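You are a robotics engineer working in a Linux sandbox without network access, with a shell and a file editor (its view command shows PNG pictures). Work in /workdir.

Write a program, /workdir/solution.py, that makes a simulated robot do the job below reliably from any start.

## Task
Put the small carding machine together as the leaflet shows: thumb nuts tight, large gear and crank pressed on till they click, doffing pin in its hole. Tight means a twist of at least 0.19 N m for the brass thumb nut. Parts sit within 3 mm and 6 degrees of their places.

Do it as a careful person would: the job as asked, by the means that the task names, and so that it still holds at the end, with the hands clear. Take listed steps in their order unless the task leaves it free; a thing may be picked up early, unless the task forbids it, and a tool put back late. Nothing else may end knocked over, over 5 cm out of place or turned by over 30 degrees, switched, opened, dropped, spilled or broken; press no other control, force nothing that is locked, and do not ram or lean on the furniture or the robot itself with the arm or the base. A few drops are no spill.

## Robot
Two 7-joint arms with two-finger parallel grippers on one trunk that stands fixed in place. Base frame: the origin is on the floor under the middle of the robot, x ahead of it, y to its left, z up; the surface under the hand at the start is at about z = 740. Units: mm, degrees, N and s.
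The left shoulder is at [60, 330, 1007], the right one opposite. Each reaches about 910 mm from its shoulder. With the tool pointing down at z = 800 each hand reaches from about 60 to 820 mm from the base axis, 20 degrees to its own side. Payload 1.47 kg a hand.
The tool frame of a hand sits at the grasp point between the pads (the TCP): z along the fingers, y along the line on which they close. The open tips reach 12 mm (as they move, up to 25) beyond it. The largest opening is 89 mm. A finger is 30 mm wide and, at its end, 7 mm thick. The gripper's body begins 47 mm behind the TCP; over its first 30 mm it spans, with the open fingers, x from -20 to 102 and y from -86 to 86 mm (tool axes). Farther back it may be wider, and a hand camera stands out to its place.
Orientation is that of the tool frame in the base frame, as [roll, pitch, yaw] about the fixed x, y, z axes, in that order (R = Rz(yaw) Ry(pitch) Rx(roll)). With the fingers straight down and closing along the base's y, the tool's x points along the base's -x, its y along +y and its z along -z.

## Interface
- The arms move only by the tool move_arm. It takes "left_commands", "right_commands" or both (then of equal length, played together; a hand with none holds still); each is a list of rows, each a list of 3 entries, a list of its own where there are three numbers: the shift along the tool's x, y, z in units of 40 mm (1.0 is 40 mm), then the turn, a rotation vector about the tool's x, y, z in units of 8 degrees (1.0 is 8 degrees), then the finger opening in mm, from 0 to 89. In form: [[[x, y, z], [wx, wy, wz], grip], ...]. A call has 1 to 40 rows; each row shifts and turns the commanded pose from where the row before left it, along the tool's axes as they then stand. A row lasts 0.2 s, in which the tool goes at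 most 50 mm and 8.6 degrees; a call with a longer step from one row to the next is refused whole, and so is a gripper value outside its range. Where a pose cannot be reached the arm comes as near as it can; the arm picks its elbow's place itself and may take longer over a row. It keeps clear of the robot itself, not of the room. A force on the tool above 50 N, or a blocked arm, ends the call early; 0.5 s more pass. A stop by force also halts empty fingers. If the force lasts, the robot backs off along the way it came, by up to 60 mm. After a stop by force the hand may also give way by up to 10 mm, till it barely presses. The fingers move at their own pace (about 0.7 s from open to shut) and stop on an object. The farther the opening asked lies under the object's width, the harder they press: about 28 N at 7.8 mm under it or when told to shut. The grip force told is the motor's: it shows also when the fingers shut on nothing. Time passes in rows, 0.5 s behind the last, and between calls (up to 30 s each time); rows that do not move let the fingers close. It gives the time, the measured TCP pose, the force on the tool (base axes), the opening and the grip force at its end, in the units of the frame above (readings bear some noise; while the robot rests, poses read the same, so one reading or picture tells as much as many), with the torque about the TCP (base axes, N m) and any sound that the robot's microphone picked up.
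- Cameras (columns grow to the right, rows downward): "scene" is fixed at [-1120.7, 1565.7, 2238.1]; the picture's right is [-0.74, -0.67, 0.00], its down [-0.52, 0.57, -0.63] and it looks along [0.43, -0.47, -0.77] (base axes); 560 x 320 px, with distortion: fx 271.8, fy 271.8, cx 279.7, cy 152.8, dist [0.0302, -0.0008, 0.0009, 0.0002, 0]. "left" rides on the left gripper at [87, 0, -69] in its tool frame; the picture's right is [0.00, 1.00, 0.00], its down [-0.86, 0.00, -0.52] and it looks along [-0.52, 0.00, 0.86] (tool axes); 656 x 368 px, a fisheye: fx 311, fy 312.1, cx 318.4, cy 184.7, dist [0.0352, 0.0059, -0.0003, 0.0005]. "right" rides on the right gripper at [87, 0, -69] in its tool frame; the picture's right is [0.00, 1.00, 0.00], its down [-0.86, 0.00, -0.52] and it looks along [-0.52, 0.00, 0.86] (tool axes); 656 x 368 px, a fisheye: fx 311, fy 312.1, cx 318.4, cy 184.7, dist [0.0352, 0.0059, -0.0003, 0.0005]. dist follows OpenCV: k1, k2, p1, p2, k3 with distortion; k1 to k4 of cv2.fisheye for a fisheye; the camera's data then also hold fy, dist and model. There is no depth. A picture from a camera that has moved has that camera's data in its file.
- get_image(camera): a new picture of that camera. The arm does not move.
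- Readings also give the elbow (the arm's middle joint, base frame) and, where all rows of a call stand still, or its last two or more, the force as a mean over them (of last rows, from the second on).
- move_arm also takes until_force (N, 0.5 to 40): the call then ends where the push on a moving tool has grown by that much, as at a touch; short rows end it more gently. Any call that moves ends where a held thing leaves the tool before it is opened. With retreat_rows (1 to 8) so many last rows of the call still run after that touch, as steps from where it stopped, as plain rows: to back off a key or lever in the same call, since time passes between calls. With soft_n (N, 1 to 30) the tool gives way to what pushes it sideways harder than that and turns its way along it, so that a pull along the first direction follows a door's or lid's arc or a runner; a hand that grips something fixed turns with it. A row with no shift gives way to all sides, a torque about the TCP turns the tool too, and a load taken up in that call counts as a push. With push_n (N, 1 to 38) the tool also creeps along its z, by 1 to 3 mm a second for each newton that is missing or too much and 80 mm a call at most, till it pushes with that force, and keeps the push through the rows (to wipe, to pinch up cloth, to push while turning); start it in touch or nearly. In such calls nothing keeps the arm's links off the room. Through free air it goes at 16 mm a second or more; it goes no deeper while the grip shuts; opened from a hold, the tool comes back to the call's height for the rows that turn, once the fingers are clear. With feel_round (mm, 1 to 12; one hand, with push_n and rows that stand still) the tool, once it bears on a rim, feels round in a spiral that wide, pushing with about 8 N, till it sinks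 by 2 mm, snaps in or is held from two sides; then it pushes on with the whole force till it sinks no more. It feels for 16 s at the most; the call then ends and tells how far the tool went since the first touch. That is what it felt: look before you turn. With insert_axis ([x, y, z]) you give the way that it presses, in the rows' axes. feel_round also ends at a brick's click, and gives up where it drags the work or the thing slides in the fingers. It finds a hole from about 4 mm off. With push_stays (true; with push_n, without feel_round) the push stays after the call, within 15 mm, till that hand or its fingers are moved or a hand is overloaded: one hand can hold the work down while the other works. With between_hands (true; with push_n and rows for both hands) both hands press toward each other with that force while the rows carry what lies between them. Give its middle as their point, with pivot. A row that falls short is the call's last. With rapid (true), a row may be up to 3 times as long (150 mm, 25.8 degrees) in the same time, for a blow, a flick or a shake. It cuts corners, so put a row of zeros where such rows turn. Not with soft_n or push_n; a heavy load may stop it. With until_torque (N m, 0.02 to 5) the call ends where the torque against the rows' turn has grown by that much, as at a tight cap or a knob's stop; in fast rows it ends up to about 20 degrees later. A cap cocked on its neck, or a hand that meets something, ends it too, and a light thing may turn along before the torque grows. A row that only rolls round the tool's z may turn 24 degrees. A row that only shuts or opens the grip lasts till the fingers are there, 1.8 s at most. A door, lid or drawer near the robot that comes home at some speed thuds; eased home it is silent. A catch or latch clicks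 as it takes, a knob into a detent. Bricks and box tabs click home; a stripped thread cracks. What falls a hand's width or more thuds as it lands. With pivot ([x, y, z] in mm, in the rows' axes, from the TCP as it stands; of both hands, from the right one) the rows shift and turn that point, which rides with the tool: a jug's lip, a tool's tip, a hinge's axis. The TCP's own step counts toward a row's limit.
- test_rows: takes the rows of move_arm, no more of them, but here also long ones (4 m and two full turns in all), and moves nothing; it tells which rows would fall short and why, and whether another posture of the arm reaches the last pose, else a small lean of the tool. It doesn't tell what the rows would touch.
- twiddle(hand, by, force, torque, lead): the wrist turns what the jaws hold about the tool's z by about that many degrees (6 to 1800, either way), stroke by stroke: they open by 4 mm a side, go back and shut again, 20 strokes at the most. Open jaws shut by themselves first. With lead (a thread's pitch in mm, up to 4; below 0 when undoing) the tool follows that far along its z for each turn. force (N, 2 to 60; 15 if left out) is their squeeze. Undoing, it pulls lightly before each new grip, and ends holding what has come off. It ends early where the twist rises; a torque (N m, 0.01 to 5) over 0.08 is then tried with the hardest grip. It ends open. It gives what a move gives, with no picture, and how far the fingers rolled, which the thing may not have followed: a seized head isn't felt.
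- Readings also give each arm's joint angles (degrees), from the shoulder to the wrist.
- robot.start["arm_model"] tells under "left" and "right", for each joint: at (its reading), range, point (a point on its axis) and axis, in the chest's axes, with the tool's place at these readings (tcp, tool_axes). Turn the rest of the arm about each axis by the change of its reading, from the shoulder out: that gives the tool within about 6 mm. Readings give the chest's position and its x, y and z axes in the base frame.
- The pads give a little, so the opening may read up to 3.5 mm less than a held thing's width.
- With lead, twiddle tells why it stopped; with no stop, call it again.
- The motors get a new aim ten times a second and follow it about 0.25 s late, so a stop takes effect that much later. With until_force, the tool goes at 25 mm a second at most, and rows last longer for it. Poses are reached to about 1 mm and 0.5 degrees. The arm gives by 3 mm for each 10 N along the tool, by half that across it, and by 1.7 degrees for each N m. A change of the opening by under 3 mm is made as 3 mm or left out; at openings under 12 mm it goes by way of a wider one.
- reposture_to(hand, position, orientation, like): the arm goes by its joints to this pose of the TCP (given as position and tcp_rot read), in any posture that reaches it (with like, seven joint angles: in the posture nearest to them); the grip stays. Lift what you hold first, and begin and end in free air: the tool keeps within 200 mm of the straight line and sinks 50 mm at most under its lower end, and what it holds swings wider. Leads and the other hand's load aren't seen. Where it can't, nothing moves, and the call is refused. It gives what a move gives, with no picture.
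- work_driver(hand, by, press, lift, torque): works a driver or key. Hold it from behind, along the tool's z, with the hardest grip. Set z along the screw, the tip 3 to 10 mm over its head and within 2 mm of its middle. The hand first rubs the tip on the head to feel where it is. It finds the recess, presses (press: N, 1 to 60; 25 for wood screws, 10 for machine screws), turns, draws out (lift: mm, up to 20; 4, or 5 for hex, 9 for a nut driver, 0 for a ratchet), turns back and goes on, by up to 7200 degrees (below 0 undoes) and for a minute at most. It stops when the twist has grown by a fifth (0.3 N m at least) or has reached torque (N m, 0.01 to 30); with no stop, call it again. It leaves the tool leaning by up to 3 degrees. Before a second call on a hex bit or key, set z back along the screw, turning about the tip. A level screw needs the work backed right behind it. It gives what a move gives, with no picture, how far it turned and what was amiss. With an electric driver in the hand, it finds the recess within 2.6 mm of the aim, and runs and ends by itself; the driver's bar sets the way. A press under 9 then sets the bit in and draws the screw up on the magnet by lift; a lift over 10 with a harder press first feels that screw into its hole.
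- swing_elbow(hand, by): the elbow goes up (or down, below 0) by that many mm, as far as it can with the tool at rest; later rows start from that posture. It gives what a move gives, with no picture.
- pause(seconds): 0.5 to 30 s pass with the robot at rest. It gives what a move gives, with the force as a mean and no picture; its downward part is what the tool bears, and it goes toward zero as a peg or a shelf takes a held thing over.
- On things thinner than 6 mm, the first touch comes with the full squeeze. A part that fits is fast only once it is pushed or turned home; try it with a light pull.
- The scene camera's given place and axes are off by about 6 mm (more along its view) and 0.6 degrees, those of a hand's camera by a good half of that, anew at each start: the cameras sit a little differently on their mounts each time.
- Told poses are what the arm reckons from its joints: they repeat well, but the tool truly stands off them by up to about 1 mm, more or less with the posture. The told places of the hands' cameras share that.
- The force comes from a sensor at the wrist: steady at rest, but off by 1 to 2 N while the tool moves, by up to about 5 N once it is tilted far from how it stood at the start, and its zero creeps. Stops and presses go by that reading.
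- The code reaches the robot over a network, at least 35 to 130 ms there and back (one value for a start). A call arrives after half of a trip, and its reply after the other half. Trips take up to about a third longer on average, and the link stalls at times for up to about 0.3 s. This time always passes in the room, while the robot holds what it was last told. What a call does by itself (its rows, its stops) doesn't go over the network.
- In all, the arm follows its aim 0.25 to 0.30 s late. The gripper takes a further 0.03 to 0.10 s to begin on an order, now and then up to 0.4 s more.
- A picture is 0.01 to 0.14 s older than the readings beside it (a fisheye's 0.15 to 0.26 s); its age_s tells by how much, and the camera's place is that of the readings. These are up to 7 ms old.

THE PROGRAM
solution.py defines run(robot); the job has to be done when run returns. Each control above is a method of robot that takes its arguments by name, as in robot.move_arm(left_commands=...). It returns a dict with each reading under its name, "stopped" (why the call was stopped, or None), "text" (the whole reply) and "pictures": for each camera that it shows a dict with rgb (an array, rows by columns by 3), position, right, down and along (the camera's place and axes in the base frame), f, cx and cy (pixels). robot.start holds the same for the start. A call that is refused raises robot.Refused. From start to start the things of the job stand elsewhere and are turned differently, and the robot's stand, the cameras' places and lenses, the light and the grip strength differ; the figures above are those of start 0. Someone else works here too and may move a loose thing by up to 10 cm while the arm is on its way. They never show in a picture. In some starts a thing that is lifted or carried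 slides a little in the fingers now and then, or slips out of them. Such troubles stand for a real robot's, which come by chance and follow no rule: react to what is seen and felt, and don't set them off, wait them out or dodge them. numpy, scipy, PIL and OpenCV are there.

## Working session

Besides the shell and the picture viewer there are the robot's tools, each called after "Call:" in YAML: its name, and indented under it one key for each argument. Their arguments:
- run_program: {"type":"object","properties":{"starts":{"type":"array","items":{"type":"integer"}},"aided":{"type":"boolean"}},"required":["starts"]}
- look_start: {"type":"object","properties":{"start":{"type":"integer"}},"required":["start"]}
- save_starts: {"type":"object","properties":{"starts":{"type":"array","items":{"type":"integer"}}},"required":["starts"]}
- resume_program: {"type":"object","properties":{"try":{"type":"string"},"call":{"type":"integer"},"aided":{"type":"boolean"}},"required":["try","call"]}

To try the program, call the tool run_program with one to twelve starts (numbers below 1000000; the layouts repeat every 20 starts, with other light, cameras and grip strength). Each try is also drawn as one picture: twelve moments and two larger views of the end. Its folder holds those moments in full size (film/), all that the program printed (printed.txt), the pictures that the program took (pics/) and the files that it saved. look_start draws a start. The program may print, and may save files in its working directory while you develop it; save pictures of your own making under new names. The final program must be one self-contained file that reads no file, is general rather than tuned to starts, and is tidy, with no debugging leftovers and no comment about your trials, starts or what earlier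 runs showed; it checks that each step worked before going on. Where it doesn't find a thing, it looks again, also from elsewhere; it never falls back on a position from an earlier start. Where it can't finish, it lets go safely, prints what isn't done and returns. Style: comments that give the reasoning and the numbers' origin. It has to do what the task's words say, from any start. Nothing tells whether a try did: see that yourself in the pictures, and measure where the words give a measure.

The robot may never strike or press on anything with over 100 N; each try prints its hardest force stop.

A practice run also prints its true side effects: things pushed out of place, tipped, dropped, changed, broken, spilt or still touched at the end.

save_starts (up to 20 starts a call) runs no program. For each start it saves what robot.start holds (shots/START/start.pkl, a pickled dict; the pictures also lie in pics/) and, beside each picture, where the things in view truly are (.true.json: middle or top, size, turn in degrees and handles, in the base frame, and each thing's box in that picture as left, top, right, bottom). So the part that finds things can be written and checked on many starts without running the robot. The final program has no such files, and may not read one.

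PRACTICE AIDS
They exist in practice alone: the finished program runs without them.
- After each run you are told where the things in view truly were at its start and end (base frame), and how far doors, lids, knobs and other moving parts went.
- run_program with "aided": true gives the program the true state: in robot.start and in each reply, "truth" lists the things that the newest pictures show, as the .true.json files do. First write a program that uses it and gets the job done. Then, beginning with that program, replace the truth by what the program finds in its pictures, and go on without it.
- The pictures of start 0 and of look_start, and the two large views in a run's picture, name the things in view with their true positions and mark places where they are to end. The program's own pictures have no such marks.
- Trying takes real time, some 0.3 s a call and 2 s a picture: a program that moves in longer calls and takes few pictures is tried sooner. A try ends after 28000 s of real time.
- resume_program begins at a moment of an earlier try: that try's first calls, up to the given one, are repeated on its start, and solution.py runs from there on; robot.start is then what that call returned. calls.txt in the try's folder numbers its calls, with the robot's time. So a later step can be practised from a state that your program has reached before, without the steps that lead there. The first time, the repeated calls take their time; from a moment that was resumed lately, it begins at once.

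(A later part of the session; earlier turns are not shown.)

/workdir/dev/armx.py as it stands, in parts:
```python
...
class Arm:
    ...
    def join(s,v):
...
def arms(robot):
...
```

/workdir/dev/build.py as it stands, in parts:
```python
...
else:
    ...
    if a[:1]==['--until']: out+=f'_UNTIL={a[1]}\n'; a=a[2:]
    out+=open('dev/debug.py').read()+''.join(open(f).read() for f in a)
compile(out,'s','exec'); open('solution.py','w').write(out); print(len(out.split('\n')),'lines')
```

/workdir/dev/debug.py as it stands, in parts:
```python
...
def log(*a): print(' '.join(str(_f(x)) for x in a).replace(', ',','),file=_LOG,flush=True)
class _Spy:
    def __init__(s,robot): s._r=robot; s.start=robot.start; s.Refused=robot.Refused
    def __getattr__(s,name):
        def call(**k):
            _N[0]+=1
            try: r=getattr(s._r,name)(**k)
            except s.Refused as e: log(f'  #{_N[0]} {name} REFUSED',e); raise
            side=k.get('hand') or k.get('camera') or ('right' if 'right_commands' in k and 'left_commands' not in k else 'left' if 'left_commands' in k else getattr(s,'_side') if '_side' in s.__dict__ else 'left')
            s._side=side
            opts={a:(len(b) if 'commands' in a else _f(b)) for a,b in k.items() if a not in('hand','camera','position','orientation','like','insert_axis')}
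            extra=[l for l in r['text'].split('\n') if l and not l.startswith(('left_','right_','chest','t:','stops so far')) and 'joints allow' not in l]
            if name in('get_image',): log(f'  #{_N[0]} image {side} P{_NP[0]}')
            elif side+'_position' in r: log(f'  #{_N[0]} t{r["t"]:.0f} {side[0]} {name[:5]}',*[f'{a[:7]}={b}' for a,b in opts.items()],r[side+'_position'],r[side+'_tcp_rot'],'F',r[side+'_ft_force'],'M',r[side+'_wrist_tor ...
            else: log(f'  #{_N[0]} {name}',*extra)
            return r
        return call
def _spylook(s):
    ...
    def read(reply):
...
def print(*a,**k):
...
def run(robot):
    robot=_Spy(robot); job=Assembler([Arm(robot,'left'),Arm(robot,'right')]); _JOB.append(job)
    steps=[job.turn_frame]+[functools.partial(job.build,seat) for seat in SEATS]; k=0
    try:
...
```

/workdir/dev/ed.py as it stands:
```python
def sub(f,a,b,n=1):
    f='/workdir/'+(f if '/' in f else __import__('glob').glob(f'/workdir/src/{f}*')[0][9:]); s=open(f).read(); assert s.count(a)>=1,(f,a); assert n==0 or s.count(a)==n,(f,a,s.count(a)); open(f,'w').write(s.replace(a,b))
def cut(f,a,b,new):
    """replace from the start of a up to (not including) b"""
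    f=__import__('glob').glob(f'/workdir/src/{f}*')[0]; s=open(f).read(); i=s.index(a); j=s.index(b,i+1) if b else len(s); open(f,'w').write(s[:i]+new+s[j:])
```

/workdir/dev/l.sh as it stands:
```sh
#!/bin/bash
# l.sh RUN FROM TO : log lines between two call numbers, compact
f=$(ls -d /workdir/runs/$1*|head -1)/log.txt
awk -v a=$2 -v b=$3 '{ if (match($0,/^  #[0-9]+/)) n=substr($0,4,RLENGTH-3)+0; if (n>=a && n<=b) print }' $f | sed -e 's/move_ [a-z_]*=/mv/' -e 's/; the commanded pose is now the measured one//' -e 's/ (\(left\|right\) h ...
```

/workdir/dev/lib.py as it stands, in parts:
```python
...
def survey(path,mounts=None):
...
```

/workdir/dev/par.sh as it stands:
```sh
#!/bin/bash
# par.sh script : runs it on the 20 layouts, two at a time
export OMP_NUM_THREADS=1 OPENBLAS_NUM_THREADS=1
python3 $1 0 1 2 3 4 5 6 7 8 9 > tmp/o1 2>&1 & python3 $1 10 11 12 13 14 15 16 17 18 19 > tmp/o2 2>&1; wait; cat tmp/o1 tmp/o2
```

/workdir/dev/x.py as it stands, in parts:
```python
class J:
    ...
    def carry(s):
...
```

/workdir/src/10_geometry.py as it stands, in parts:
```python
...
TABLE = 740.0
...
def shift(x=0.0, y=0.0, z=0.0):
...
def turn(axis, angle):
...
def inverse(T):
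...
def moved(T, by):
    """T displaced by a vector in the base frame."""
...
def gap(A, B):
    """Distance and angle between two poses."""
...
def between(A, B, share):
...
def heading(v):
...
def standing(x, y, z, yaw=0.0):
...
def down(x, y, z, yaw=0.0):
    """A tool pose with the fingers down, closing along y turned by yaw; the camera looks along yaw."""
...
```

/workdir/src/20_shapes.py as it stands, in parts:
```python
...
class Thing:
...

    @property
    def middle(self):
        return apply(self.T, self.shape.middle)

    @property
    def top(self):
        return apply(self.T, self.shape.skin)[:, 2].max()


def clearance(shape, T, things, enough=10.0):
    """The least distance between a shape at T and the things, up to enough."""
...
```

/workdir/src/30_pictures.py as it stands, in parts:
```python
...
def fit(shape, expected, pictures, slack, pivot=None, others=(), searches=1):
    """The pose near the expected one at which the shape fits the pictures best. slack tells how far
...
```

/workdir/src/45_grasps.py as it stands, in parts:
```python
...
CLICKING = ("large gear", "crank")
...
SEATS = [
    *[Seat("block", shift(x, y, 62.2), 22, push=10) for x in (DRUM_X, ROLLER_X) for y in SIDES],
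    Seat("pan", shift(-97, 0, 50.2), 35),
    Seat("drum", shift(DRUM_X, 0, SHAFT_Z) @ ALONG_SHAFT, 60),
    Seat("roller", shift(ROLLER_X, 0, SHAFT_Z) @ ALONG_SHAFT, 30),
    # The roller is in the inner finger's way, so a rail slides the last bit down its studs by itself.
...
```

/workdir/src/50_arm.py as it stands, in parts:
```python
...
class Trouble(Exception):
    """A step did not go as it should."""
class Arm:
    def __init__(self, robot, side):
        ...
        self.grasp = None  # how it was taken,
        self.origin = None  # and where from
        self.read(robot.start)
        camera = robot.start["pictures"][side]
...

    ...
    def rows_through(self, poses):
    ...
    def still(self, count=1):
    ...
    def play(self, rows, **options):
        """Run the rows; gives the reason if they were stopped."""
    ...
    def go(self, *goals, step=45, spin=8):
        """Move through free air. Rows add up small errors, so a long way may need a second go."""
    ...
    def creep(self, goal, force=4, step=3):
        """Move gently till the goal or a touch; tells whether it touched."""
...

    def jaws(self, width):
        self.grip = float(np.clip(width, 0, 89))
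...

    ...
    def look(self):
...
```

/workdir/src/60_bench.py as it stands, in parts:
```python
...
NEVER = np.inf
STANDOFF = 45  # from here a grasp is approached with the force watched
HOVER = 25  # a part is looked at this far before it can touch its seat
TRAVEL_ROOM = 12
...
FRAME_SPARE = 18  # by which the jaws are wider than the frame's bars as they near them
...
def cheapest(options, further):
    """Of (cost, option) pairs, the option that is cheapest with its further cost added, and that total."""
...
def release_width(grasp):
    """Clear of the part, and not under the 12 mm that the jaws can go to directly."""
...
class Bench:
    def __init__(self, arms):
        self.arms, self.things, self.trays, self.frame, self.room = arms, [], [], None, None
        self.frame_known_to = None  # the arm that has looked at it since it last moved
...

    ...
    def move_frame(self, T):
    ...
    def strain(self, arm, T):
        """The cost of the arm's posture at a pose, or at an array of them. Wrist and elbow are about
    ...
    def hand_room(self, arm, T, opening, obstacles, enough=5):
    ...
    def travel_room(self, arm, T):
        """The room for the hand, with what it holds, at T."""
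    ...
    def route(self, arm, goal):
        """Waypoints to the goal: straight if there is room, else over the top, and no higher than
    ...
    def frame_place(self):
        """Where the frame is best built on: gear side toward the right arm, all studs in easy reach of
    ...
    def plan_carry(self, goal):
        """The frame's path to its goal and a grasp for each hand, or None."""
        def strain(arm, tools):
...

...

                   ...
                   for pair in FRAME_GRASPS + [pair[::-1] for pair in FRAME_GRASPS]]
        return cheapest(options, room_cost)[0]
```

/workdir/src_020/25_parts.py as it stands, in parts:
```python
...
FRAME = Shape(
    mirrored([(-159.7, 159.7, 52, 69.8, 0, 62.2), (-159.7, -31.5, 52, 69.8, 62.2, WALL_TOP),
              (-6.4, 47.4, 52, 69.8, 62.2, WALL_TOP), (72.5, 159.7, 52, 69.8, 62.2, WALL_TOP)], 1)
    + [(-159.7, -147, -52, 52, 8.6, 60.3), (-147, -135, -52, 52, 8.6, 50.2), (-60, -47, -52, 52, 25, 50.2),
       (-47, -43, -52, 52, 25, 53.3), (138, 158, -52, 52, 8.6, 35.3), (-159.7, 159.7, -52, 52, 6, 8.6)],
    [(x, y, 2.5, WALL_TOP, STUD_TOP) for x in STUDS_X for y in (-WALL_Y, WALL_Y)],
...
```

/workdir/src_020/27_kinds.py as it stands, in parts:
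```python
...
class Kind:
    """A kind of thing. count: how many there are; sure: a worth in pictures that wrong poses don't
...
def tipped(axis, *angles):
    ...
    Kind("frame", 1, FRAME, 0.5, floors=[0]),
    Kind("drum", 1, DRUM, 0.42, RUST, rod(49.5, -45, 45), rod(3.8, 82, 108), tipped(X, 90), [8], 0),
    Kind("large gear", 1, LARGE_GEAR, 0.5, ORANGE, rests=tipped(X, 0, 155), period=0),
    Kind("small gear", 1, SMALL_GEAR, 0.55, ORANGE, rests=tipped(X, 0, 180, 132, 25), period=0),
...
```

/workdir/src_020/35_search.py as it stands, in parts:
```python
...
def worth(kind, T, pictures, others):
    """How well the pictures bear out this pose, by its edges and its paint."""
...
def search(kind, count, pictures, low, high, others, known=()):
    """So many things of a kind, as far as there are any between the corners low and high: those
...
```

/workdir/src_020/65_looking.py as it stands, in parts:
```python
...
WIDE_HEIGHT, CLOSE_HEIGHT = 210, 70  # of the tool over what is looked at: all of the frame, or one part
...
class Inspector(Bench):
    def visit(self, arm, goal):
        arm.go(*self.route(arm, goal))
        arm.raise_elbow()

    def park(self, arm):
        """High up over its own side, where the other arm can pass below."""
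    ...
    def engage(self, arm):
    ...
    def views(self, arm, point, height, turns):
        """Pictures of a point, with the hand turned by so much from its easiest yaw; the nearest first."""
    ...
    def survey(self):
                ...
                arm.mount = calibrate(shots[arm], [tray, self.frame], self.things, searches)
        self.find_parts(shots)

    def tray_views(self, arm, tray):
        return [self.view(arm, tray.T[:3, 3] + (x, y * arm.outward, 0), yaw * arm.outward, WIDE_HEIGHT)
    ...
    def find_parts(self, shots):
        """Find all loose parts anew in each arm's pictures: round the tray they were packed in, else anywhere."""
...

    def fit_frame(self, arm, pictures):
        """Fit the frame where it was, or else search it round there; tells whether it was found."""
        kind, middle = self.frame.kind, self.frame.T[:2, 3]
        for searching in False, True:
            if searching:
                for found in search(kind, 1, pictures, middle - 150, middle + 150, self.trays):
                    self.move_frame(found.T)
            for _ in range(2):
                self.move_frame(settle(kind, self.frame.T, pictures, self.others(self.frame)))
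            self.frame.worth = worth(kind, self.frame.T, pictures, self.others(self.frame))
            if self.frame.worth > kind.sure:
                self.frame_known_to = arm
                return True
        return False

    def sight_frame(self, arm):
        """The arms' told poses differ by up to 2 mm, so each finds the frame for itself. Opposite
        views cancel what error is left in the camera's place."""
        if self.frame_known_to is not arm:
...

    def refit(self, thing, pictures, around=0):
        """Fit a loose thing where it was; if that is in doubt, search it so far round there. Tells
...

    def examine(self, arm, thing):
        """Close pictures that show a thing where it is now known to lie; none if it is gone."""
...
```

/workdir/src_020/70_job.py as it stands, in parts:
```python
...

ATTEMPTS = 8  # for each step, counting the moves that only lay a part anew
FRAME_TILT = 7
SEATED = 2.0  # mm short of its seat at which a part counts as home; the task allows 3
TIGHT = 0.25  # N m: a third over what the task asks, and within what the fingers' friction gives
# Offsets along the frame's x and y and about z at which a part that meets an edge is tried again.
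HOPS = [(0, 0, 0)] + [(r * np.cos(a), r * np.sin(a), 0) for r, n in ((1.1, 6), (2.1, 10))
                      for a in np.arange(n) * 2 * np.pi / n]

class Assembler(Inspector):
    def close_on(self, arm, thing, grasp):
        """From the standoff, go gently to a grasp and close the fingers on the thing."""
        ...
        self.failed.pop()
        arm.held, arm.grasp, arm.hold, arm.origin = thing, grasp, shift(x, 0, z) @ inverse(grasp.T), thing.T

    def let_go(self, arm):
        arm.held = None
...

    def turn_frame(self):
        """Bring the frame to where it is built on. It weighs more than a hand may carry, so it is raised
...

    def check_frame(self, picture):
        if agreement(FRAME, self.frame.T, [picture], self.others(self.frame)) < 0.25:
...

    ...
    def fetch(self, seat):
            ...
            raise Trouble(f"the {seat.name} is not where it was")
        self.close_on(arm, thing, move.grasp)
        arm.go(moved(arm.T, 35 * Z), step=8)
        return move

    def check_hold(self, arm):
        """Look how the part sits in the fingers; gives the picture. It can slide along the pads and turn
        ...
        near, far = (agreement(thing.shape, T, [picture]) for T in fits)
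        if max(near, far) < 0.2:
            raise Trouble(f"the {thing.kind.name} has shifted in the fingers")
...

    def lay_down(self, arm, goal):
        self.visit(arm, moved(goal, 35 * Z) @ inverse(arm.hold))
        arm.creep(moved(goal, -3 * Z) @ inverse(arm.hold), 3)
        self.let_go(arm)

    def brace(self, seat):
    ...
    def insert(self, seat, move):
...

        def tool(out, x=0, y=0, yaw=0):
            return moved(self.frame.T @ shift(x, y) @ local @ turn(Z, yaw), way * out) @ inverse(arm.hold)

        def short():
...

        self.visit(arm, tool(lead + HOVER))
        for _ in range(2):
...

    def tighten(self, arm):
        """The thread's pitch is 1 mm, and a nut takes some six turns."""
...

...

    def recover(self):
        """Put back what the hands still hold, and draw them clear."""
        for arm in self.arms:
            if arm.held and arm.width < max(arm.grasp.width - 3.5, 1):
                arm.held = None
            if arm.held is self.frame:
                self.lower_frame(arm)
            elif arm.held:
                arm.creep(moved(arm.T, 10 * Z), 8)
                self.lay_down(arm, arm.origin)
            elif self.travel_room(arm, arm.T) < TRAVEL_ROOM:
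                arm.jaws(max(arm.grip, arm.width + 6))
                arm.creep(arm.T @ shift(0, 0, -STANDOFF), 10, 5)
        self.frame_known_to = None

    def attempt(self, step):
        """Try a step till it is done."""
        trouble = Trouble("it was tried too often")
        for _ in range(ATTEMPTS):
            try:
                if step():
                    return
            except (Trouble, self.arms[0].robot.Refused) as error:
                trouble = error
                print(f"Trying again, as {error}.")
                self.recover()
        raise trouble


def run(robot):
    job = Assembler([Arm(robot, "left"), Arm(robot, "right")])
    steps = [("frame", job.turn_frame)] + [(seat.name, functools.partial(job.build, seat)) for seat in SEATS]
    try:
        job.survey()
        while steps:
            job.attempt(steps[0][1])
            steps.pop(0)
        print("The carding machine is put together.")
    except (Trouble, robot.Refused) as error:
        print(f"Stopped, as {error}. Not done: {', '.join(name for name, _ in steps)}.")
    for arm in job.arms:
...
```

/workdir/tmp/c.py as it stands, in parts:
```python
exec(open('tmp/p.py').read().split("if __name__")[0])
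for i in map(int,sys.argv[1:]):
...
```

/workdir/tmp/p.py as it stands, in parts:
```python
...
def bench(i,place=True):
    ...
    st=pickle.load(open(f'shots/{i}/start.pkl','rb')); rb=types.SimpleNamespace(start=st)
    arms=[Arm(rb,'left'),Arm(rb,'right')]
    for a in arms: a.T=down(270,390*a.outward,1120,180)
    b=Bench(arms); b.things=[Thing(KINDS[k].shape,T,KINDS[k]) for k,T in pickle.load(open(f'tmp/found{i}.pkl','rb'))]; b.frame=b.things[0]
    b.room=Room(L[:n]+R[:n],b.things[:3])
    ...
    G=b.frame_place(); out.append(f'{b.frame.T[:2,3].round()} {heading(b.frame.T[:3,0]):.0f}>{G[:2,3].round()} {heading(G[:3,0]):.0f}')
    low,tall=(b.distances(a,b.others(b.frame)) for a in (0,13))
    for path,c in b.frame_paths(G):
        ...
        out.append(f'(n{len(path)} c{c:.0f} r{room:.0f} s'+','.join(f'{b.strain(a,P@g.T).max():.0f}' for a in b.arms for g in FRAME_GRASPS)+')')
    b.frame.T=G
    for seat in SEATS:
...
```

```bash
cd /workdir; python3 - <<'E'
exec(open('dev/ed.py').read())
sub('50','''        self.origin = None  # and where from
''','''        self.origin = None  # where from,
        self.load = 0.0  # its weight,
        self.way_out = Z  # and the direction that frees it
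''')
cut('70','ATTEMPTS =','SEATED =','''ATTEMPTS = 10  # for each step, counting the moves that only lay a part anew
REPEATS = 3  # of one and the same trouble
''')
sub('70','''shift(x, 0, z) @ inverse(grasp.T), thing.T
''','''shift(x, 0, z) @ inverse(grasp.T), thing.T
        arm.way_out = Z
''')
cut('70','    def turn_frame','    def check_frame','''    def together(self, paths, **options):
        """Move hands at once, each through its poses; gives the reason if they were stopped."""
        rows = {f"{arm.side}_commands": arm.rows_through(poses) for arm, poses in paths.items()}
        reply = self.robot.move_arm(**rows, **options)
        for arm in paths:
            arm.read(reply)
        return reply["stopped"]

    def carry_frame(self, places, force):
        """Both hands make the frame's own moves from wherever they are, so they don't work against each other."""
        for first in range(0, len(places) - 1, 40):
            start, *rest = places[first:first + 41]
            stopped = self.together({arm: [F @ inverse(start) @ arm.T for F in rest] for arm in self.arms}, until_force=force)
            if stopped:
                raise Trouble(f"the frame did not get through: {stopped}")

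    def lower_frame(self):
        flat = standing(*self.frame.T[:2, 3], TABLE, heading(self.frame.T[:3, 0]))
        drops = {arm: (arm.T - flat @ inverse(arm.hold))[2, 3] + 1.5 for arm in self.arms if arm.held}
        self.together({arm: [moved(arm.T, -Z * drop * k / 10) for k in range(1, 11)] for arm, drop in drops.items()},
                      until_force=18)
        for arm in drops:
            self.let_go(arm)
        self.move_frame(flat)

    def place_frame(self):
        """Bring the frame to where it is built on. It weighs 18 N, which is more than one hand may carry."""
        def stands_at(goal):
            return np.less(gap(goal, self.frame.T), (15, 6)).all() and self.frame.T[2, 3] < TABLE + 1.5

        self.sight_frame(self.frame_known_to or self.arms[0])
        goal = self.frame_place()
        if stands_at(goal):
            return True
        path, pair = self.plan_carry(goal)
        for arm in self.arms:
            self.park(arm)
        for arm, grasp in zip(self.arms, pair):
            arm.grip = grasp.width + FRAME_SPARE
            self.visit(arm, self.frame.T @ grasp.T @ shift(0, 0, -60))
            self.check_frame(arm.look())
        self.frame_known_to, start = None, self.frame.T
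        for arm, grasp in zip(self.arms, pair):
            self.close_on(arm, self.frame, grasp)
        self.carry_frame([between(start, path[0], k / 8) for k in range(9)], 25)
        self.carry_frame(path, 18)
        self.lower_frame()
        self.sight_frame(self.arms[0])
        return stands_at(goal)

''')
sub('60','''        return cheapest(options, room_cost)[0]''','''        best, _ = cheapest(options, room_cost)
        if best is None:
            raise Trouble("no way was found to turn the frame")
        return best''')
sub('60','"""The frame\'s path to its goal and a grasp for each hand, or None."""','"""The frame\'s path to its goal, and a grasp for each hand."""')
sub('60','''    def __init__(self, arms):
        self.arms, self.things''','''    def __init__(self, robot):
        self.robot, self.arms = robot, [Arm(robot, "left"), Arm(robot, "right")]
        self.things''')
sub('60','self.frame, self.room = arms, [], [], None, None','self.frame, self.room = [], [], None, None')
sub('70','''        arm.go(moved(arm.T, 35 * Z), step=8)
        return move''','''        unladen = free_force
        arm.go(moved(arm.T, 35 * Z), step=8)
        arm.load = np.clip(unladen - arm.force[2], 0, 5)
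        return move'''.replace('        unladen = free_force\n',''))
sub('70','''        self.close_on(arm, thing, move.grasp)
''','''        unladen = arm.force[2]
        self.close_on(arm, thing, move.grasp)
''')
sub('70','if max(near, far) < 0.2:','if max(near, far) < 0.27:')
sub('70','''        arm.creep(moved(goal, -3 * Z) @ inverse(arm.hold), 3)
        self.let_go(arm)
''','''        arm.creep(moved(goal, -4 * Z) @ inverse(arm.hold), 3 + arm.load)
        self.let_go(arm)

    def put_back(self, arm):
        """The part may have swung round in the fingers, so all the way is gone by feel."""
        arm.creep(moved(arm.T, 40 * arm.way_out), 15, 5)
        arm.way_out, goal = Z, arm.origin @ inverse(arm.hold)
        above = moved(goal, Z * max(35, (arm.T - goal)[2, 3]))
        if arm.play(arm.rows(self.route(arm, above), 20, 5), until_force=8):
            raise Trouble(f"the {arm.held.kind.name} met something on its way back")
        arm.creep(moved(goal, -10 * Z), 4 + arm.load, 5)
        self.let_go(arm)
''')
cut('70','        self.visit(arm, tool(lead + HOVER))','    def tighten','''        def press(*hop):
            arm.creep(tool(-1.5, *hop), 4 + arm.load * way[2], 2)

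        self.visit(arm, tool(lead + HOVER))
        arm.way_out = way
        for _ in range(2):
            self.check_frame(self.check_hold(arm))
            if self.strain(arm, tool(0)) == NEVER or self.hand_room(
                    arm, tool(0), release_width(arm.grasp), self.others(arm.held)) < -1:
                raise Trouble(f"the {seat.name} has shifted in the fingers")
            arm.go(tool(lead + 6), step=6)
            press()
            if seat.push and (SEATED < short() < lead + 4 or seat.name in CLICKING):
                arm.play(arm.still(3), push_n=seat.push, feel_round=3, insert_axis=(-way @ arm.T[:3, :3]).tolist())
            for hop in HOPS if not seat.push else ():
                if SEATED < short() < lead + 4:
                    arm.go(tool(short() + 3, *hop), step=1.5)
                    press(*hop)
            arm.check_grip()
            if short() <= SEATED:
                return
            arm.go(moved(arm.T, way * (lead + HOVER - short())), step=6)
        raise Trouble(f"the {seat.name} did not go in")

''')
sub('70','''HOPS = [(0, 0, 0)] + [(r * np.cos(a), r * np.sin(a), 0) for r, n in ((1.1, 6), (2.1, 10))
                      for a in np.arange(n) * 2 * np.pi / n]''','''HOPS = [(r * np.cos(a), r * np.sin(a)) for r, n in ((1.1, 6), (2.1, 10)) for a in np.arange(n) * 2 * np.pi / n]''')
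sub('70','along the frame\'s x and y and about z at','along the frame\'s x and y at')
sub('70','def tool(out, x=0, y=0, yaw=0):','def tool(out, x=0, y=0):')
sub('70',' @ local @ turn(Z, yaw), way',' @ local, way')
sub('50','''    def jaws(self''','''    @property
    def empty(self):
        """Whether the fingers have closed past what they took. The pads give by up to 3.5 mm."""
        return self.width < max(self.grasp.width - 3.5, 1)

    def check_grip(self):
        if self.empty:
            raise Trouble(f"the {self.held.kind.name} has left the fingers")

    def jaws(self''')
cut('70','    def recover','\0' and None,'''    def recover(self):
        """Put back what the hands still hold, draw them clear, and look for what has slipped out."""
        self.frame_known_to, slipped = None, []
        for arm in self.arms:
            if arm.held and arm.empty:
                slipped += [(arm, arm.held)] * (arm.held is not self.frame)
                arm.held = None
        if any(arm.held is self.frame for arm in self.arms):
            self.lower_frame()
        for arm in self.arms:
            if arm.held:
                self.put_back(arm)
            elif self.travel_room(arm, arm.T) < TRAVEL_ROOM:
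                arm.jaws(max(arm.grip, arm.width + 6, 12))
                arm.creep(arm.T @ shift(0, 0, -STANDOFF), 10, 5)
        for arm, thing in slipped:
            thing.T = standing(*thing.middle[:2], TABLE) @ thing.kind.rests[0]
            self.engage(arm)
            if not self.look_round(arm, thing):
                self.things.remove(thing)

    def attempt(self, step):
        """Try a step till it is done."""
        troubles, troubled = collections.Counter(), False
        for _ in range(ATTEMPTS):
            try:
                if troubled:
                    self.recover()
                troubled = False
                if step():
                    return
            except (Trouble, self.robot.Refused) as trouble:
                troubles[str(trouble)] += 1
                if troubles[str(trouble)] == REPEATS:
                    raise
                print(f"Trying again, as {trouble}.")
                troubled = True
        raise Trouble("it was tried too often")


def run(robot):
    job = Assembler(robot)
    steps = [("frame", job.place_frame)] + [(seat.name, functools.partial(job.build, seat)) for seat in SEATS]
    try:
        job.survey()
        while steps:
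            job.attempt(steps[0][1])
            steps.pop(0)
        print("The carding machine is put together.")
    except (Trouble, robot.Refused) as trouble:
        print(f"Stopped, as {trouble}. Not done: {', '.join(name for name, _ in steps)}.")
    for arm in job.arms:
        job.park(arm)
''')
cut('65','    def examine',None,'''    def look_round(self, arm, thing):
        """Seek a thing that has been moved or has fallen; tells whether it was found."""
        return self.refit(thing, self.views(arm, thing.middle * (1, 1, 0) + TABLE * Z, WIDE_HEIGHT, (-100, 0, 100)), 170)

    def examine(self, arm, thing):
        """Close pictures that show a thing where it is now known to lie; none if it is gone."""
        for _ in range(2):
            middle = thing.middle
            pictures = self.views(arm, middle, CLOSE_HEIGHT + thing.top - middle[2] + 0.3 * thing.shape.radius, (-35, 35))
            if self.refit(thing, pictures, 30):
                return pictures
            if not self.look_round(arm, thing):
                break
        return None
''')
sub('65','''        arm.go(*self.route(arm, goal))
''','''        pace = 1 if not arm.held or arm.load < 2 else 0.4  # a heavy part is near the limit of the pads' friction
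        arm.go(*self.route(arm, goal), step=45 * pace, spin=8 * pace)
''')
sub('65','''        self.find_parts(shots)

    def tray_views''','''            self.frame_known_to = arm
        self.find_parts(shots)

    def tray_views''')
cut('65','    def fit_frame','    def sight_frame','''    def fit_frame(self, arm, pictures):
        """Fit the frame where it was; else search it round there, and at last allow for its lying on
        something. Tells whether it was found."""
        frame, others = self.frame, self.others(self.frame)
        flat = np.array([5, 5, 0, 0, 0, 2])
        for searching, slack in (False, flat), (True, flat), (False, flat + (0, 0, 6, 2, 2, 0)):
            middle = frame.T[:2, 3]
            for found in search(frame.kind, 1, pictures, middle - 150, middle + 150, self.trays) if searching else ():
                self.move_frame(found.T)
            for _ in range(2):
                self.move_frame(fit(FRAME, frame.T, pictures, slack, others=others))
            frame.worth = worth(frame.kind, frame.T, pictures, others)
            if frame.worth > frame.kind.sure:
                self.frame_known_to = arm
                return True
        return False

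''')
sub('27','tipped(X, 90), [8], 0),\n    Kind("large','tipped(X, 90, 32), [8], 0),\n    Kind("large')
sub('dev/debug.py',"Assembler([Arm(robot,'left'),Arm(robot,'right')])","Assembler(robot)")
sub('dev/debug.py',"job.turn_frame","job.place_frame")
sub('dev/debug.py',"            else: log(f'  #{_N[0]} {name}',*extra)\n","            else: log(f'  #{_N[0]} {name}',*extra)\n            if 'left_commands' in k and 'right_commands' in k: log('        r',r['right_position'],r['right_tcp_rot'],'F',r['right_ft_force'],'M',r['right_wrist_torque'],'w',r['right_width'],'q',[round(q) for q in r['right_joint angles']],'ely',round(r['right_elbow'][1]))\n")
sub('dev/debug.py',"log(f'  #{_N[0]} image {side} P{_NP[0]}')","log(f'  #{_N[0]} image {side} P{_NP[0]}',r.get(side+'_position'))")
sub('tmp/p.py',"""    arms=[Arm(rb,'left'),Arm(rb,'right')]
    for a in arms: a.T=down(270,390*a.outward,1120,180)
    b=Bench(arms); b.things""","""    b=Bench(rb)
    for a in b.arms: a.T=down(300,380*a.outward,1250,180)
    b.things""")
s=open('tmp/p.py').read(); i=s.index("    low,tall="); j=s.index("    b.frame.T=G"); open('tmp/p.py','w').write(s[:i]+s[j:])
E
dev/par.sh tmp/p.py
```

```text
0 [532.-68.] -17>[480. 50.] 0 .....drr7 .............. 15
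1 [515.101.] 49>[520.120.] 0 .....drr6 ......nul5 ..CR[t2 r9 2>0 386,-80 3s] crr3 .... 22
2 [554.  5.] -35>[520. 80.] 0 .....drr7 .............. 16
3 [435.  2.] -162>[445. 60.] 5 .....drr7 .........crr5 .... 7
4 [ 535.-183.] 7>[520.-60.] -5 ..blr4 ..drr8 ......NU[t5 l13 5>0 510,-190 12s] nur1 ...por3 ... 25
5 [529. 85.] -89>[520.120.] -5 ...bll5 .drr6 ......NU[t42 l20 18>45 340,595 11s] nul0 ..CR[t89 r31 3>0 364,-72 23s] CR[t90 r20 30>60 461,-53 6s] crr3 .... 51
6 [495.-64.] -179>[470. 20.] 5 ...BL[t0 l8 0>0 440,450 1s] bll0 .drr8 ......nur11 ..crr5 .... 22
7 [482. 29.] -27>[480. 50.] 0 .....drr7 .............. 14
8 [464. 38.] -88>[460. 40.] 5 ...BL[t2 l9 2>0 470,205 6s] bll0 .drr7 ......nur16 ....... 22
9 [ 605.-134.] -24>[580.-40.] -5 blr3 ..blr5 .drr8 ....NU[t1 NONE 19s] .NU[t42 l23 28>15 500,-160 24s] nur3 ...por4 ... 55
10 [506. -8.] -170>[490. 60.] 0 ...BL[t179 NONE 24s] .drr7 ......NU[t48 l14 8>45 500,-75 5s] nul0 ..CR[t91 r30 4>0 505,-143 24s] CR[t90 r18 60>30 564,-155 3s] crr3 .... 67
11 [482. 40.] -45>[480. 50.] 0 .....drr7 ..RA[t24 NONE 1s] ........... 16
12 [575.-98.] 18>[580.-40.] -5 blr2 ..blr3 .drr8 ....NU[t49 NONE 36s] .nur10 ...por4 ... 54
13 [542. 14.] 1>[510. 10.] 0 ...blr5 .drr8 .....nul5 NU[t25 l11 10>15 550,430 24s] nul2 ....... 36
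14 [494.-58.] -19>[485. 50.] 0 .....drr7 ......NU[t22 l11 8>30 415,495 9s] nul0 ....... 23
15 [477.-12.] -178>[485. 60.] 0 .....drr7 .....NU[t45 l17 16>45 335,550 5s] nul0 NU[t34 l16 12>45 415,550 9s] nul0 ....... 31
16 [ 590.-104.] -120>[560.-20.] 0 ...BL[t1 l8 1>0 520,400 4s] bll0 .drr8 ......NU[t22 l14 22>0 500,-140 28s] nur1 ....... 51
17 [512. 83.] 10>[512. 83.] 10 .....drr8 ......NU[t22 l11 8>30 500,235 14s] nul0 ....... 27
18 [ 505.-117.] 140>[470.-30.] 5 .....DR[t0 r31 60>60 493,-233 4s] drl20 .............. 35
19 [460.131.] -161>[460.130.] 5 .....drr7 ......NU[t1 l8 14>15 530,255 11s] nul0 ....... 23
```

```bash
cd /workdir; python3 dev/build.py
```

```text
1975 lines
```

Call:
run_program:
  starts: [80,83,94]

```text
start 80: the program ran to its end; ended at 1636 s after 561 calls; force stops 0; side effects: none; picture: runs/021_start80/film.png
truly, at the start (base frame, mm): carder frame middle [530.0, -68.0, 792.0], turned -17.0 degrees; bronze bearing block middle [461.0, 321.0, 757.0], turned -90.0 degrees; bronze bearing block middle [416.0, 260.0, 757.0], turned -90.0 degrees; bronze bearing block middle [406.0, 320.0, 757.0], turned -90.0 degrees; bronze bearing block middle [362.0, 215.0, 757.0], turned -90.0 degrees; white feed pan middle [601.0, 245.0, 767.0], turned -90.0 degrees; small toothed roller middle [541.0, -279.0, 767.0], turned -80.0 degrees; large toothed drum middle [555.0, -404.0, 800.0], turned -80.0 degrees; dark cap rail middle [521.0, 420.0, 759.0], turned 0.0 degrees; black brush post middle [481.0, 281.0, 795.0], turned -90.0 degrees; dark cap rail middle [521.0, 376.0, 759.0], turned 0.0 degrees; black brush post middle [482.0, 245.0, 795.0], turned -90.0 degrees; small orange gear middle [431.0, -433.0, 755.0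], turned 179.0 degrees; small packing brush middle [578.0, 330.0, 760.0], turned -90.0 degrees; red doffing pin middle [483.0, 207.0, 805.0], turned -90.0 degrees; brass thumb nut middle [353.0, 417.0, 755.0], turned -90.0 degrees
truly, at the end (base frame, mm): carder frame middle [491.0, 71.0, 792.0], turned 1.0 degrees; bronze bearing block middle [551.0, 11.0, 813.0], turned -179.0 degrees; bronze bearing block middle [471.0, 132.0, 813.0], turned -179.0 degrees; bronze bearing block middle [472.0, 10.0, 813.0], turned 0.0 degrees; white feed pan middle [394.0, 69.0, 811.0], turned 1.0 degrees; small toothed roller middle [472.0, 63.0, 818.0], turned 0.0 degrees; large toothed drum middle [550.0, 57.0, 818.0], turned 1.0 degrees; dark cap rail middle [513.0, 10.0, 830.0], turned 1.0 degrees; black brush post middle [481.0, 281.0, 795.0], turned -90.0 degrees; dark cap rail middle [510.0, 131.0, 830.0], turned 1.0 degrees; black brush post middle [482.0, 245.0, 795.0], turned -90.0 degrees; small orange gear middle [551.0, -12.0, 818.0], turned -180.0 degrees; small packing brush middle [578.0, 330.0, 760.0], turned -90.0 degrees; red doffing pin middle [483.0, 207.0, 805.0], turned -90.0 degrees; brass thumb nut middle [632.0, 11.0, 845.0], turned 50.0 degrees; brass thumb nut middle [630.0, 133.0, 845.0], turned -101.0 degrees
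#156 Trying again, as the block is not where it was.
#275 Trying again, as the drum has shifted in the fingers.
#531 Trying again, as the right arm did not get through: out of reach.
#545 Trying again, as no way was found to grip the large gear.
#553 Trying again, as no way was found to grip the large gear.
#561 STOPPED at step 15 no way was found to grip the large gear

start 83: the program ran to its end; ended at 539 s after 290 calls; force stops 0; side effects: none; picture: runs/021_start83/film.png
truly, at the start (base frame, mm): carder frame middle [434.0, 1.0, 792.0], turned -162.0 degrees; bronze bearing block middle [402.0, 320.0, 757.0], turned -90.0 degrees; bronze bearing block middle [382.0, 272.0, 757.0], turned 23.0 degrees; bronze bearing block middle [347.0, 320.0, 757.0], turned -90.0 degrees; bronze bearing block middle [302.0, 215.0, 757.0], turned -90.0 degrees; white feed pan middle [541.0, 244.0, 767.0], turned -90.0 degrees; small toothed roller middle [521.0, -218.0, 767.0], turned -93.0 degrees; large toothed drum middle [507.0, -342.0, 800.0], turned -93.0 degrees; dark cap rail middle [533.0, 455.0, 746.0], turned 0.0 degrees; black brush post middle [422.0, 280.0, 795.0], turned -90.0 degrees; dark cap rail middle [528.0, 386.0, 758.0], turned 7.0 degrees; black brush post middle [422.0, 244.0, 795.0], turned -90.0 degrees; small orange gear middle [371.0, -360.0, 755.0], turned -93.0 degrees; small packing brush middle [519.0, 329.0, 760.0], turned -90.0 degrees; red doffing pin middle [424.0, 206.0, 805.0], turned -90.0 degrees; brass thumb nut middle [278.0, 416.0, 755.0], turned -107.0 degrees
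truly, at the end (base frame, mm): carder frame middle [445.0, 62.0, 792.0], turned 5.0 degrees; bronze bearing block middle [510.0, 6.0, 813.0], turned -175.0 degrees; bronze bearing block middle [421.0, 121.0, 813.0], turned 5.0 degrees; bronze bearing block middle [431.0, 0.0, 813.0], turned -175.0 degrees; bronze bearing block middle [499.0, 128.0, 813.0], turned 5.0 degrees; white feed pan middle [349.0, 54.0, 811.0], turned 5.0 degrees; small toothed roller middle [465.0, -44.0, 762.0], turned -94.0 degrees; large toothed drum middle [506.0, 52.0, 818.0], turned 5.0 degrees; dark cap rail middle [533.0, 455.0, 746.0], turned 0.0 degrees; black brush post middle [422.0, 280.0, 795.0], turned -90.0 degrees; dark cap rail middle [528.0, 386.0, 758.0], turned 7.0 degrees; black brush post middle [422.0, 244.0, 795.0], turned -90.0 degrees; small orange gear middle [371.0, -360.0, 755.0], turned -93.0 degrees; small packing brush middle [519.0, 329.0, 760.0], turned -90.0 degrees; red doffing pin middle [424.0, 206.0, 805.0], turned -90.0 degrees; brass thumb nut middle [278.0, 416.0, 755.0], turned -107.0 degrees
#178 Trying again, as the pan is not where it was.
#255 Trying again, as the right arm did not get through: stopped in row 17 (right hand): the held thing left the tool; the commanded pose is now the measur
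#272 Trying again, as no way was found to grip the roller.
#281 Trying again, as no way was found to grip the roller.
#290 STOPPED at step 7 no way was found to grip the roller

start 94: the program ran to its end; ended at 1612 s after 532 calls; force stops 0; side effects: none; picture: runs/021_start94/film.png
truly, at the start (base frame, mm): carder frame middle [495.0, -57.0, 792.0], turned -19.0 degrees; bronze bearing block middle [342.0, 422.0, 757.0], turned 12.0 degrees; bronze bearing block middle [424.0, 263.0, 757.0], turned -9.0 degrees; bronze bearing block middle [397.0, 320.0, 757.0], turned -90.0 degrees; bronze bearing block middle [362.0, 261.0, 757.0], turned -139.0 degrees; white feed pan middle [591.0, 244.0, 767.0], turned -90.0 degrees; small toothed roller middle [558.0, -286.0, 767.0], turned -81.0 degrees; large toothed drum middle [570.0, -411.0, 800.0], turned -81.0 degrees; dark cap rail middle [512.0, 419.0, 759.0], turned 0.0 degrees; black brush post middle [472.0, 280.0, 795.0], turned -90.0 degrees; dark cap rail middle [512.0, 375.0, 759.0], turned 0.0 degrees; black brush post middle [472.0, 244.0, 795.0], turned -90.0 degrees; small orange gear middle [425.0, -420.0, 755.0], turned -37.0 degrees; small packing brush middle [569.0, 329.0, 760.0], turned -90.0 degrees; red doffing pin middle [474.0, 206.0, 805.0], turned -90.0 degrees; brass thumb nut middle [301.0, 270.0, 751.0], turned -64.0 degrees
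truly, at the end (base frame, mm): carder frame middle [486.0, 60.0, 792.0], turned 1.0 degrees; bronze bearing block middle [466.0, 121.0, 813.0], turned 1.0 degrees; bronze bearing block middle [547.0, 0.0, 813.0], turned 1.0 degrees; bronze bearing block middle [467.0, -1.0, 813.0], turned -179.0 degrees; white feed pan middle [389.0, 58.0, 811.0], turned 1.0 degrees; small toothed roller middle [467.0, 53.0, 818.0], turned 0.0 degrees; large toothed drum middle [546.0, 46.0, 818.0], turned 1.0 degrees; dark cap rail middle [508.0, 0.0, 830.0], turned 1.0 degrees; black brush post middle [472.0, 280.0, 795.0], turned -90.0 degrees; dark cap rail middle [505.0, 122.0, 830.0], turned 1.0 degrees; black brush post middle [472.0, 244.0, 795.0], turned -90.0 degrees; small orange gear middle [547.0, -22.0, 818.0], turned -179.0 degrees; small packing brush middle [569.0, 329.0, 760.0], turned -90.0 degrees; red doffing pin middle [474.0, 206.0, 805.0], turned -90.0 degrees; brass thumb nut middle [627.0, 2.0, 845.0], turned -74.0 degrees; brass thumb nut middle [388.0, -2.0, 845.0], turned -99.0 degrees
#252 Trying again, as the left arm did not get through: stopped in row 6 (left hand): the held thing left the tool; the commanded pose is now the measured 
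#276 Trying again, as the left arm did not get through: stopped in row 4 (left hand): the held thing left the tool; the commanded pose is now the measured 
#503 Trying again, as the right arm did not get through: out of reach.
#516 Trying again, as no way was found to grip the large gear.
#524 Trying again, as no way was found to grip the large gear.
#532 STOPPED at step 15 no way was found to grip the large gear
```

```bash
cd /workdir; W=250 dev/l.sh 021_start83 51 75 1 | grep -v "found\|mount" | sed 's/ (left hand)//' | head -36; grep "== STEP" runs/021_start80/log.txt | awk '{printf "%s:%s ",$4,$6}'
```

```text
  #51 image right P18 None
  #52 t93 r mv8 [376.8,-258.2,950.3] [179.9,0.1,140.1] F [0.1,-0.2,0.3] M [0.03,0,0] w 89 0.1 q [45,-32,-29,146,-16,64,-113] ely -429
  #53 image right P19 None
room [225,-625] [1050,635] 670
== STEP 0 frame call 53 real 115 cpu 17
  #54 t115 r mv19 [301.2,-379.7,1250.7] [179.8,0.2,0.2] F [0.3,-0.2,-0.1] M [0.04,0.03,0.01] w 89 0.1 q [2,-32,-7,97,-4,115,-6] ely -340
  #55 t120 l mv25 [516.3,-36.7,893] [-179.8,-0.5,-162.2] F [-0.1,-0.1,0.1] M [0.03,-0.02,0.02] w 35.8 0.1 q [22,27,20,94,-10,60,-117] ely 247
  #56 t122 l mv2 [519.6,-35.3,894.2] [179.8,-0.1,-162.2] F [-0.3,0.1,0.3] M [-0.02,-0.05,0] w 35.8 0.1 q [22,28,20,94,-10,61,-117] ely 246
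  #57 image left P20 None
  #58 t128 r mv27 [325,30.8,894.5] [-179.8,0.3,17.7] F [-0.3,-0.4,0.2] M [0.06,-0.05,0.01] w 35.2 0 q [13,2,40,128,-1,51,36] ely -286
  #59 t129 r swing by=150 [325.1,30.8,894.7] [-179.8,0.2,17.7] F [-0.4,-0.4,0.2] M [0.06,-0.06,0] w 35.2 0.1 q [13,1,40,128,-1,51,36] ely -286 right hand out of reach,approached as far as the arm can: row 1
  #60 image right P21 None
  #61 t131 l mv5 [519.4,-35.7,855.5] [-180,0.2,-162.2] F [-0.2,0.1,0.3] M [0,-0.02,0.01] w 35.8 0 q [22,30,20,97,-12,55,-116] ely 242
  #62 t133 l mv7 until_f=5 [519.5,-35.6,834] [-179.9,0.2,-162.2] F [0.1,0,0.4] M [0,0.02,0.01] w 35.8 0.1 q [22,32,19,98,-13,52,-116] ely 239
  #63 t134 l mv2 [519.4,-35.4,834.1] [-180,0.2,-162.2] F [-1,1.4,0.7] M [-0.18,-0.08,0.05] w 17.9 28.3 q [22,32,19,98,-13,52,-116] ely 239
  #64 t136 r mv5 [324.3,30.2,856.3] [179.9,-0.1,17.8] F [-0.1,-0.7,0.3] M [0.1,-0.02,0] w 35.2 0.1 q [14,6,40,131,-6,44,40] ely -280
  #65 t138 r mv7 until_f=5 [325.6,30.1,833.9] [179.9,-0.1,17.7] F [0.1,-0.5,-0.1] M [0.08,0.01,0.01] w 35.2 0.1 q [15,10,39,132,-9,41,43] ely -275
  #66 t139 r mv2 [325.6,30.1,833.9] [179.8,-0.1,17.8] F [0.2,-1,0.6] M [-0.12,0.1,0.06] w 17.9 28.3 q [15,10,39,132,-9,41,43] ely -275
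  #67 t141 l mv8 right_c=8 until_f=25 [519.5,-35.6,857.4] [-179.9,0.2,-162.2] F [-0.3,0.4,-12.3] M [-0.11,-0.33,-0.02] w 17.9 27.7 q [22,30,20,97,-12,55,-116] ely 243
        r [325.4,29.9,856.1] [179.9,-0.1,17.8] F [-1,-1,-5.1] M [-0.13,-0.22,-0.1] w 17.9 q [14,6,40,131,-6,44,40] ely -280
  #68 t159 l mv40 right_c=40 until_f=18 [327.2,76.3,858.4] [-179.9,0.4,-3] F [1.3,1.5,-11.6] M [0.31,0.02,0.33] w 17.9 28.2 q [26,-10,17,147,4,43,37] ely 316
        r [484.6,-54.4,857.2] [179.7,-0.3,177] F [-1.4,-1.7,-5.6] M [0.12,0.16,0.08] w 17.9 q [14,16,20,118,-6,48,-140] ely -283
  #69 t163 l mv7 right_c=7 until_f=18 [369.1,116.2,859.7] [179.9,0.2,4.9] F [0.5,1.8,-9.6] M [0.07,-0.19,0.37] w 17.9 27.4 q [22,-8,13,145,3,43,37] ely 316
        r [543.5,8.6,856.4] [179.7,-0.1,-175.1] F [-0.4,-1.7,-8.3] M [0.03,-0.01,-0.05] w 17.9 q [18,31,20,96,-12,56,-142] ely -253
  #70 t165 l mv10 right_c=10 until_f=18 [369.8,116.8,840.7] [180,0.8,4.9] F [0.5,2.1,-9.6] M [0.02,-0.08,0.35] w 17.9 27.6 q [21,-6,13,146,3,40,37] ely 311 STOP 10: touch
        r [544.1,9.4,834.6] [179.6,-0.6,-175.1] F [-1.5,-1.9,-6.3] M [0.18,-0.06,0.05] w 17.9 q [18,33,20,96,-12,54,-142] ely -250
  #71 t166 l mv2 [369.7,115.6,840.9] [-179.8,0.1,4.9] F [-0.4,0.2,0.2] M [-0.02,-0.04,0.01] w 23.7 0.1 q [21,-6,13,146,2,40,38] ely 311
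  #72 t168 l mv5 [369,116,885.2] [-179.8,0.1,4.9] F [-0.3,0.4,-0.3] M [-0.04,-0.03,0] w 23.7 0.2 q [22,-12,13,143,3,48,37] ely 322
  #73 t169 r mv2 [543,9.1,834.8] [179.9,-0.2,-175.2] F [0.2,-0.4,0] M [0.06,0.02,0.01] w 23.7 0.1 q [19,33,20,96,-13,53,-142] ely -249
  #74 t171 r mv5 [543.6,9.2,879.7] [179.9,-0.2,-175.2] F [-0.3,-0.3,0.3] M [0.04,-0.03,0.01] w 23.7 0 q [18,29,21,94,-12,59,-143] ely -255
  #75 t177 r mv25 [301.5,-382.5,1248.3] [-179.6,0,0.3] F [-0.2,-0.5,0.1] M [0.07,-0.03,0] w 23.7 0 q [-18,-32,2,97,2,114,-15] ely -295
frame:53 block:80 block:105 block:129 block:150 pan:192 drum:212 roller:307 rail:327 rail:357 nut:378 nut:403 nut:426 nut:448 small:call large:call 
```

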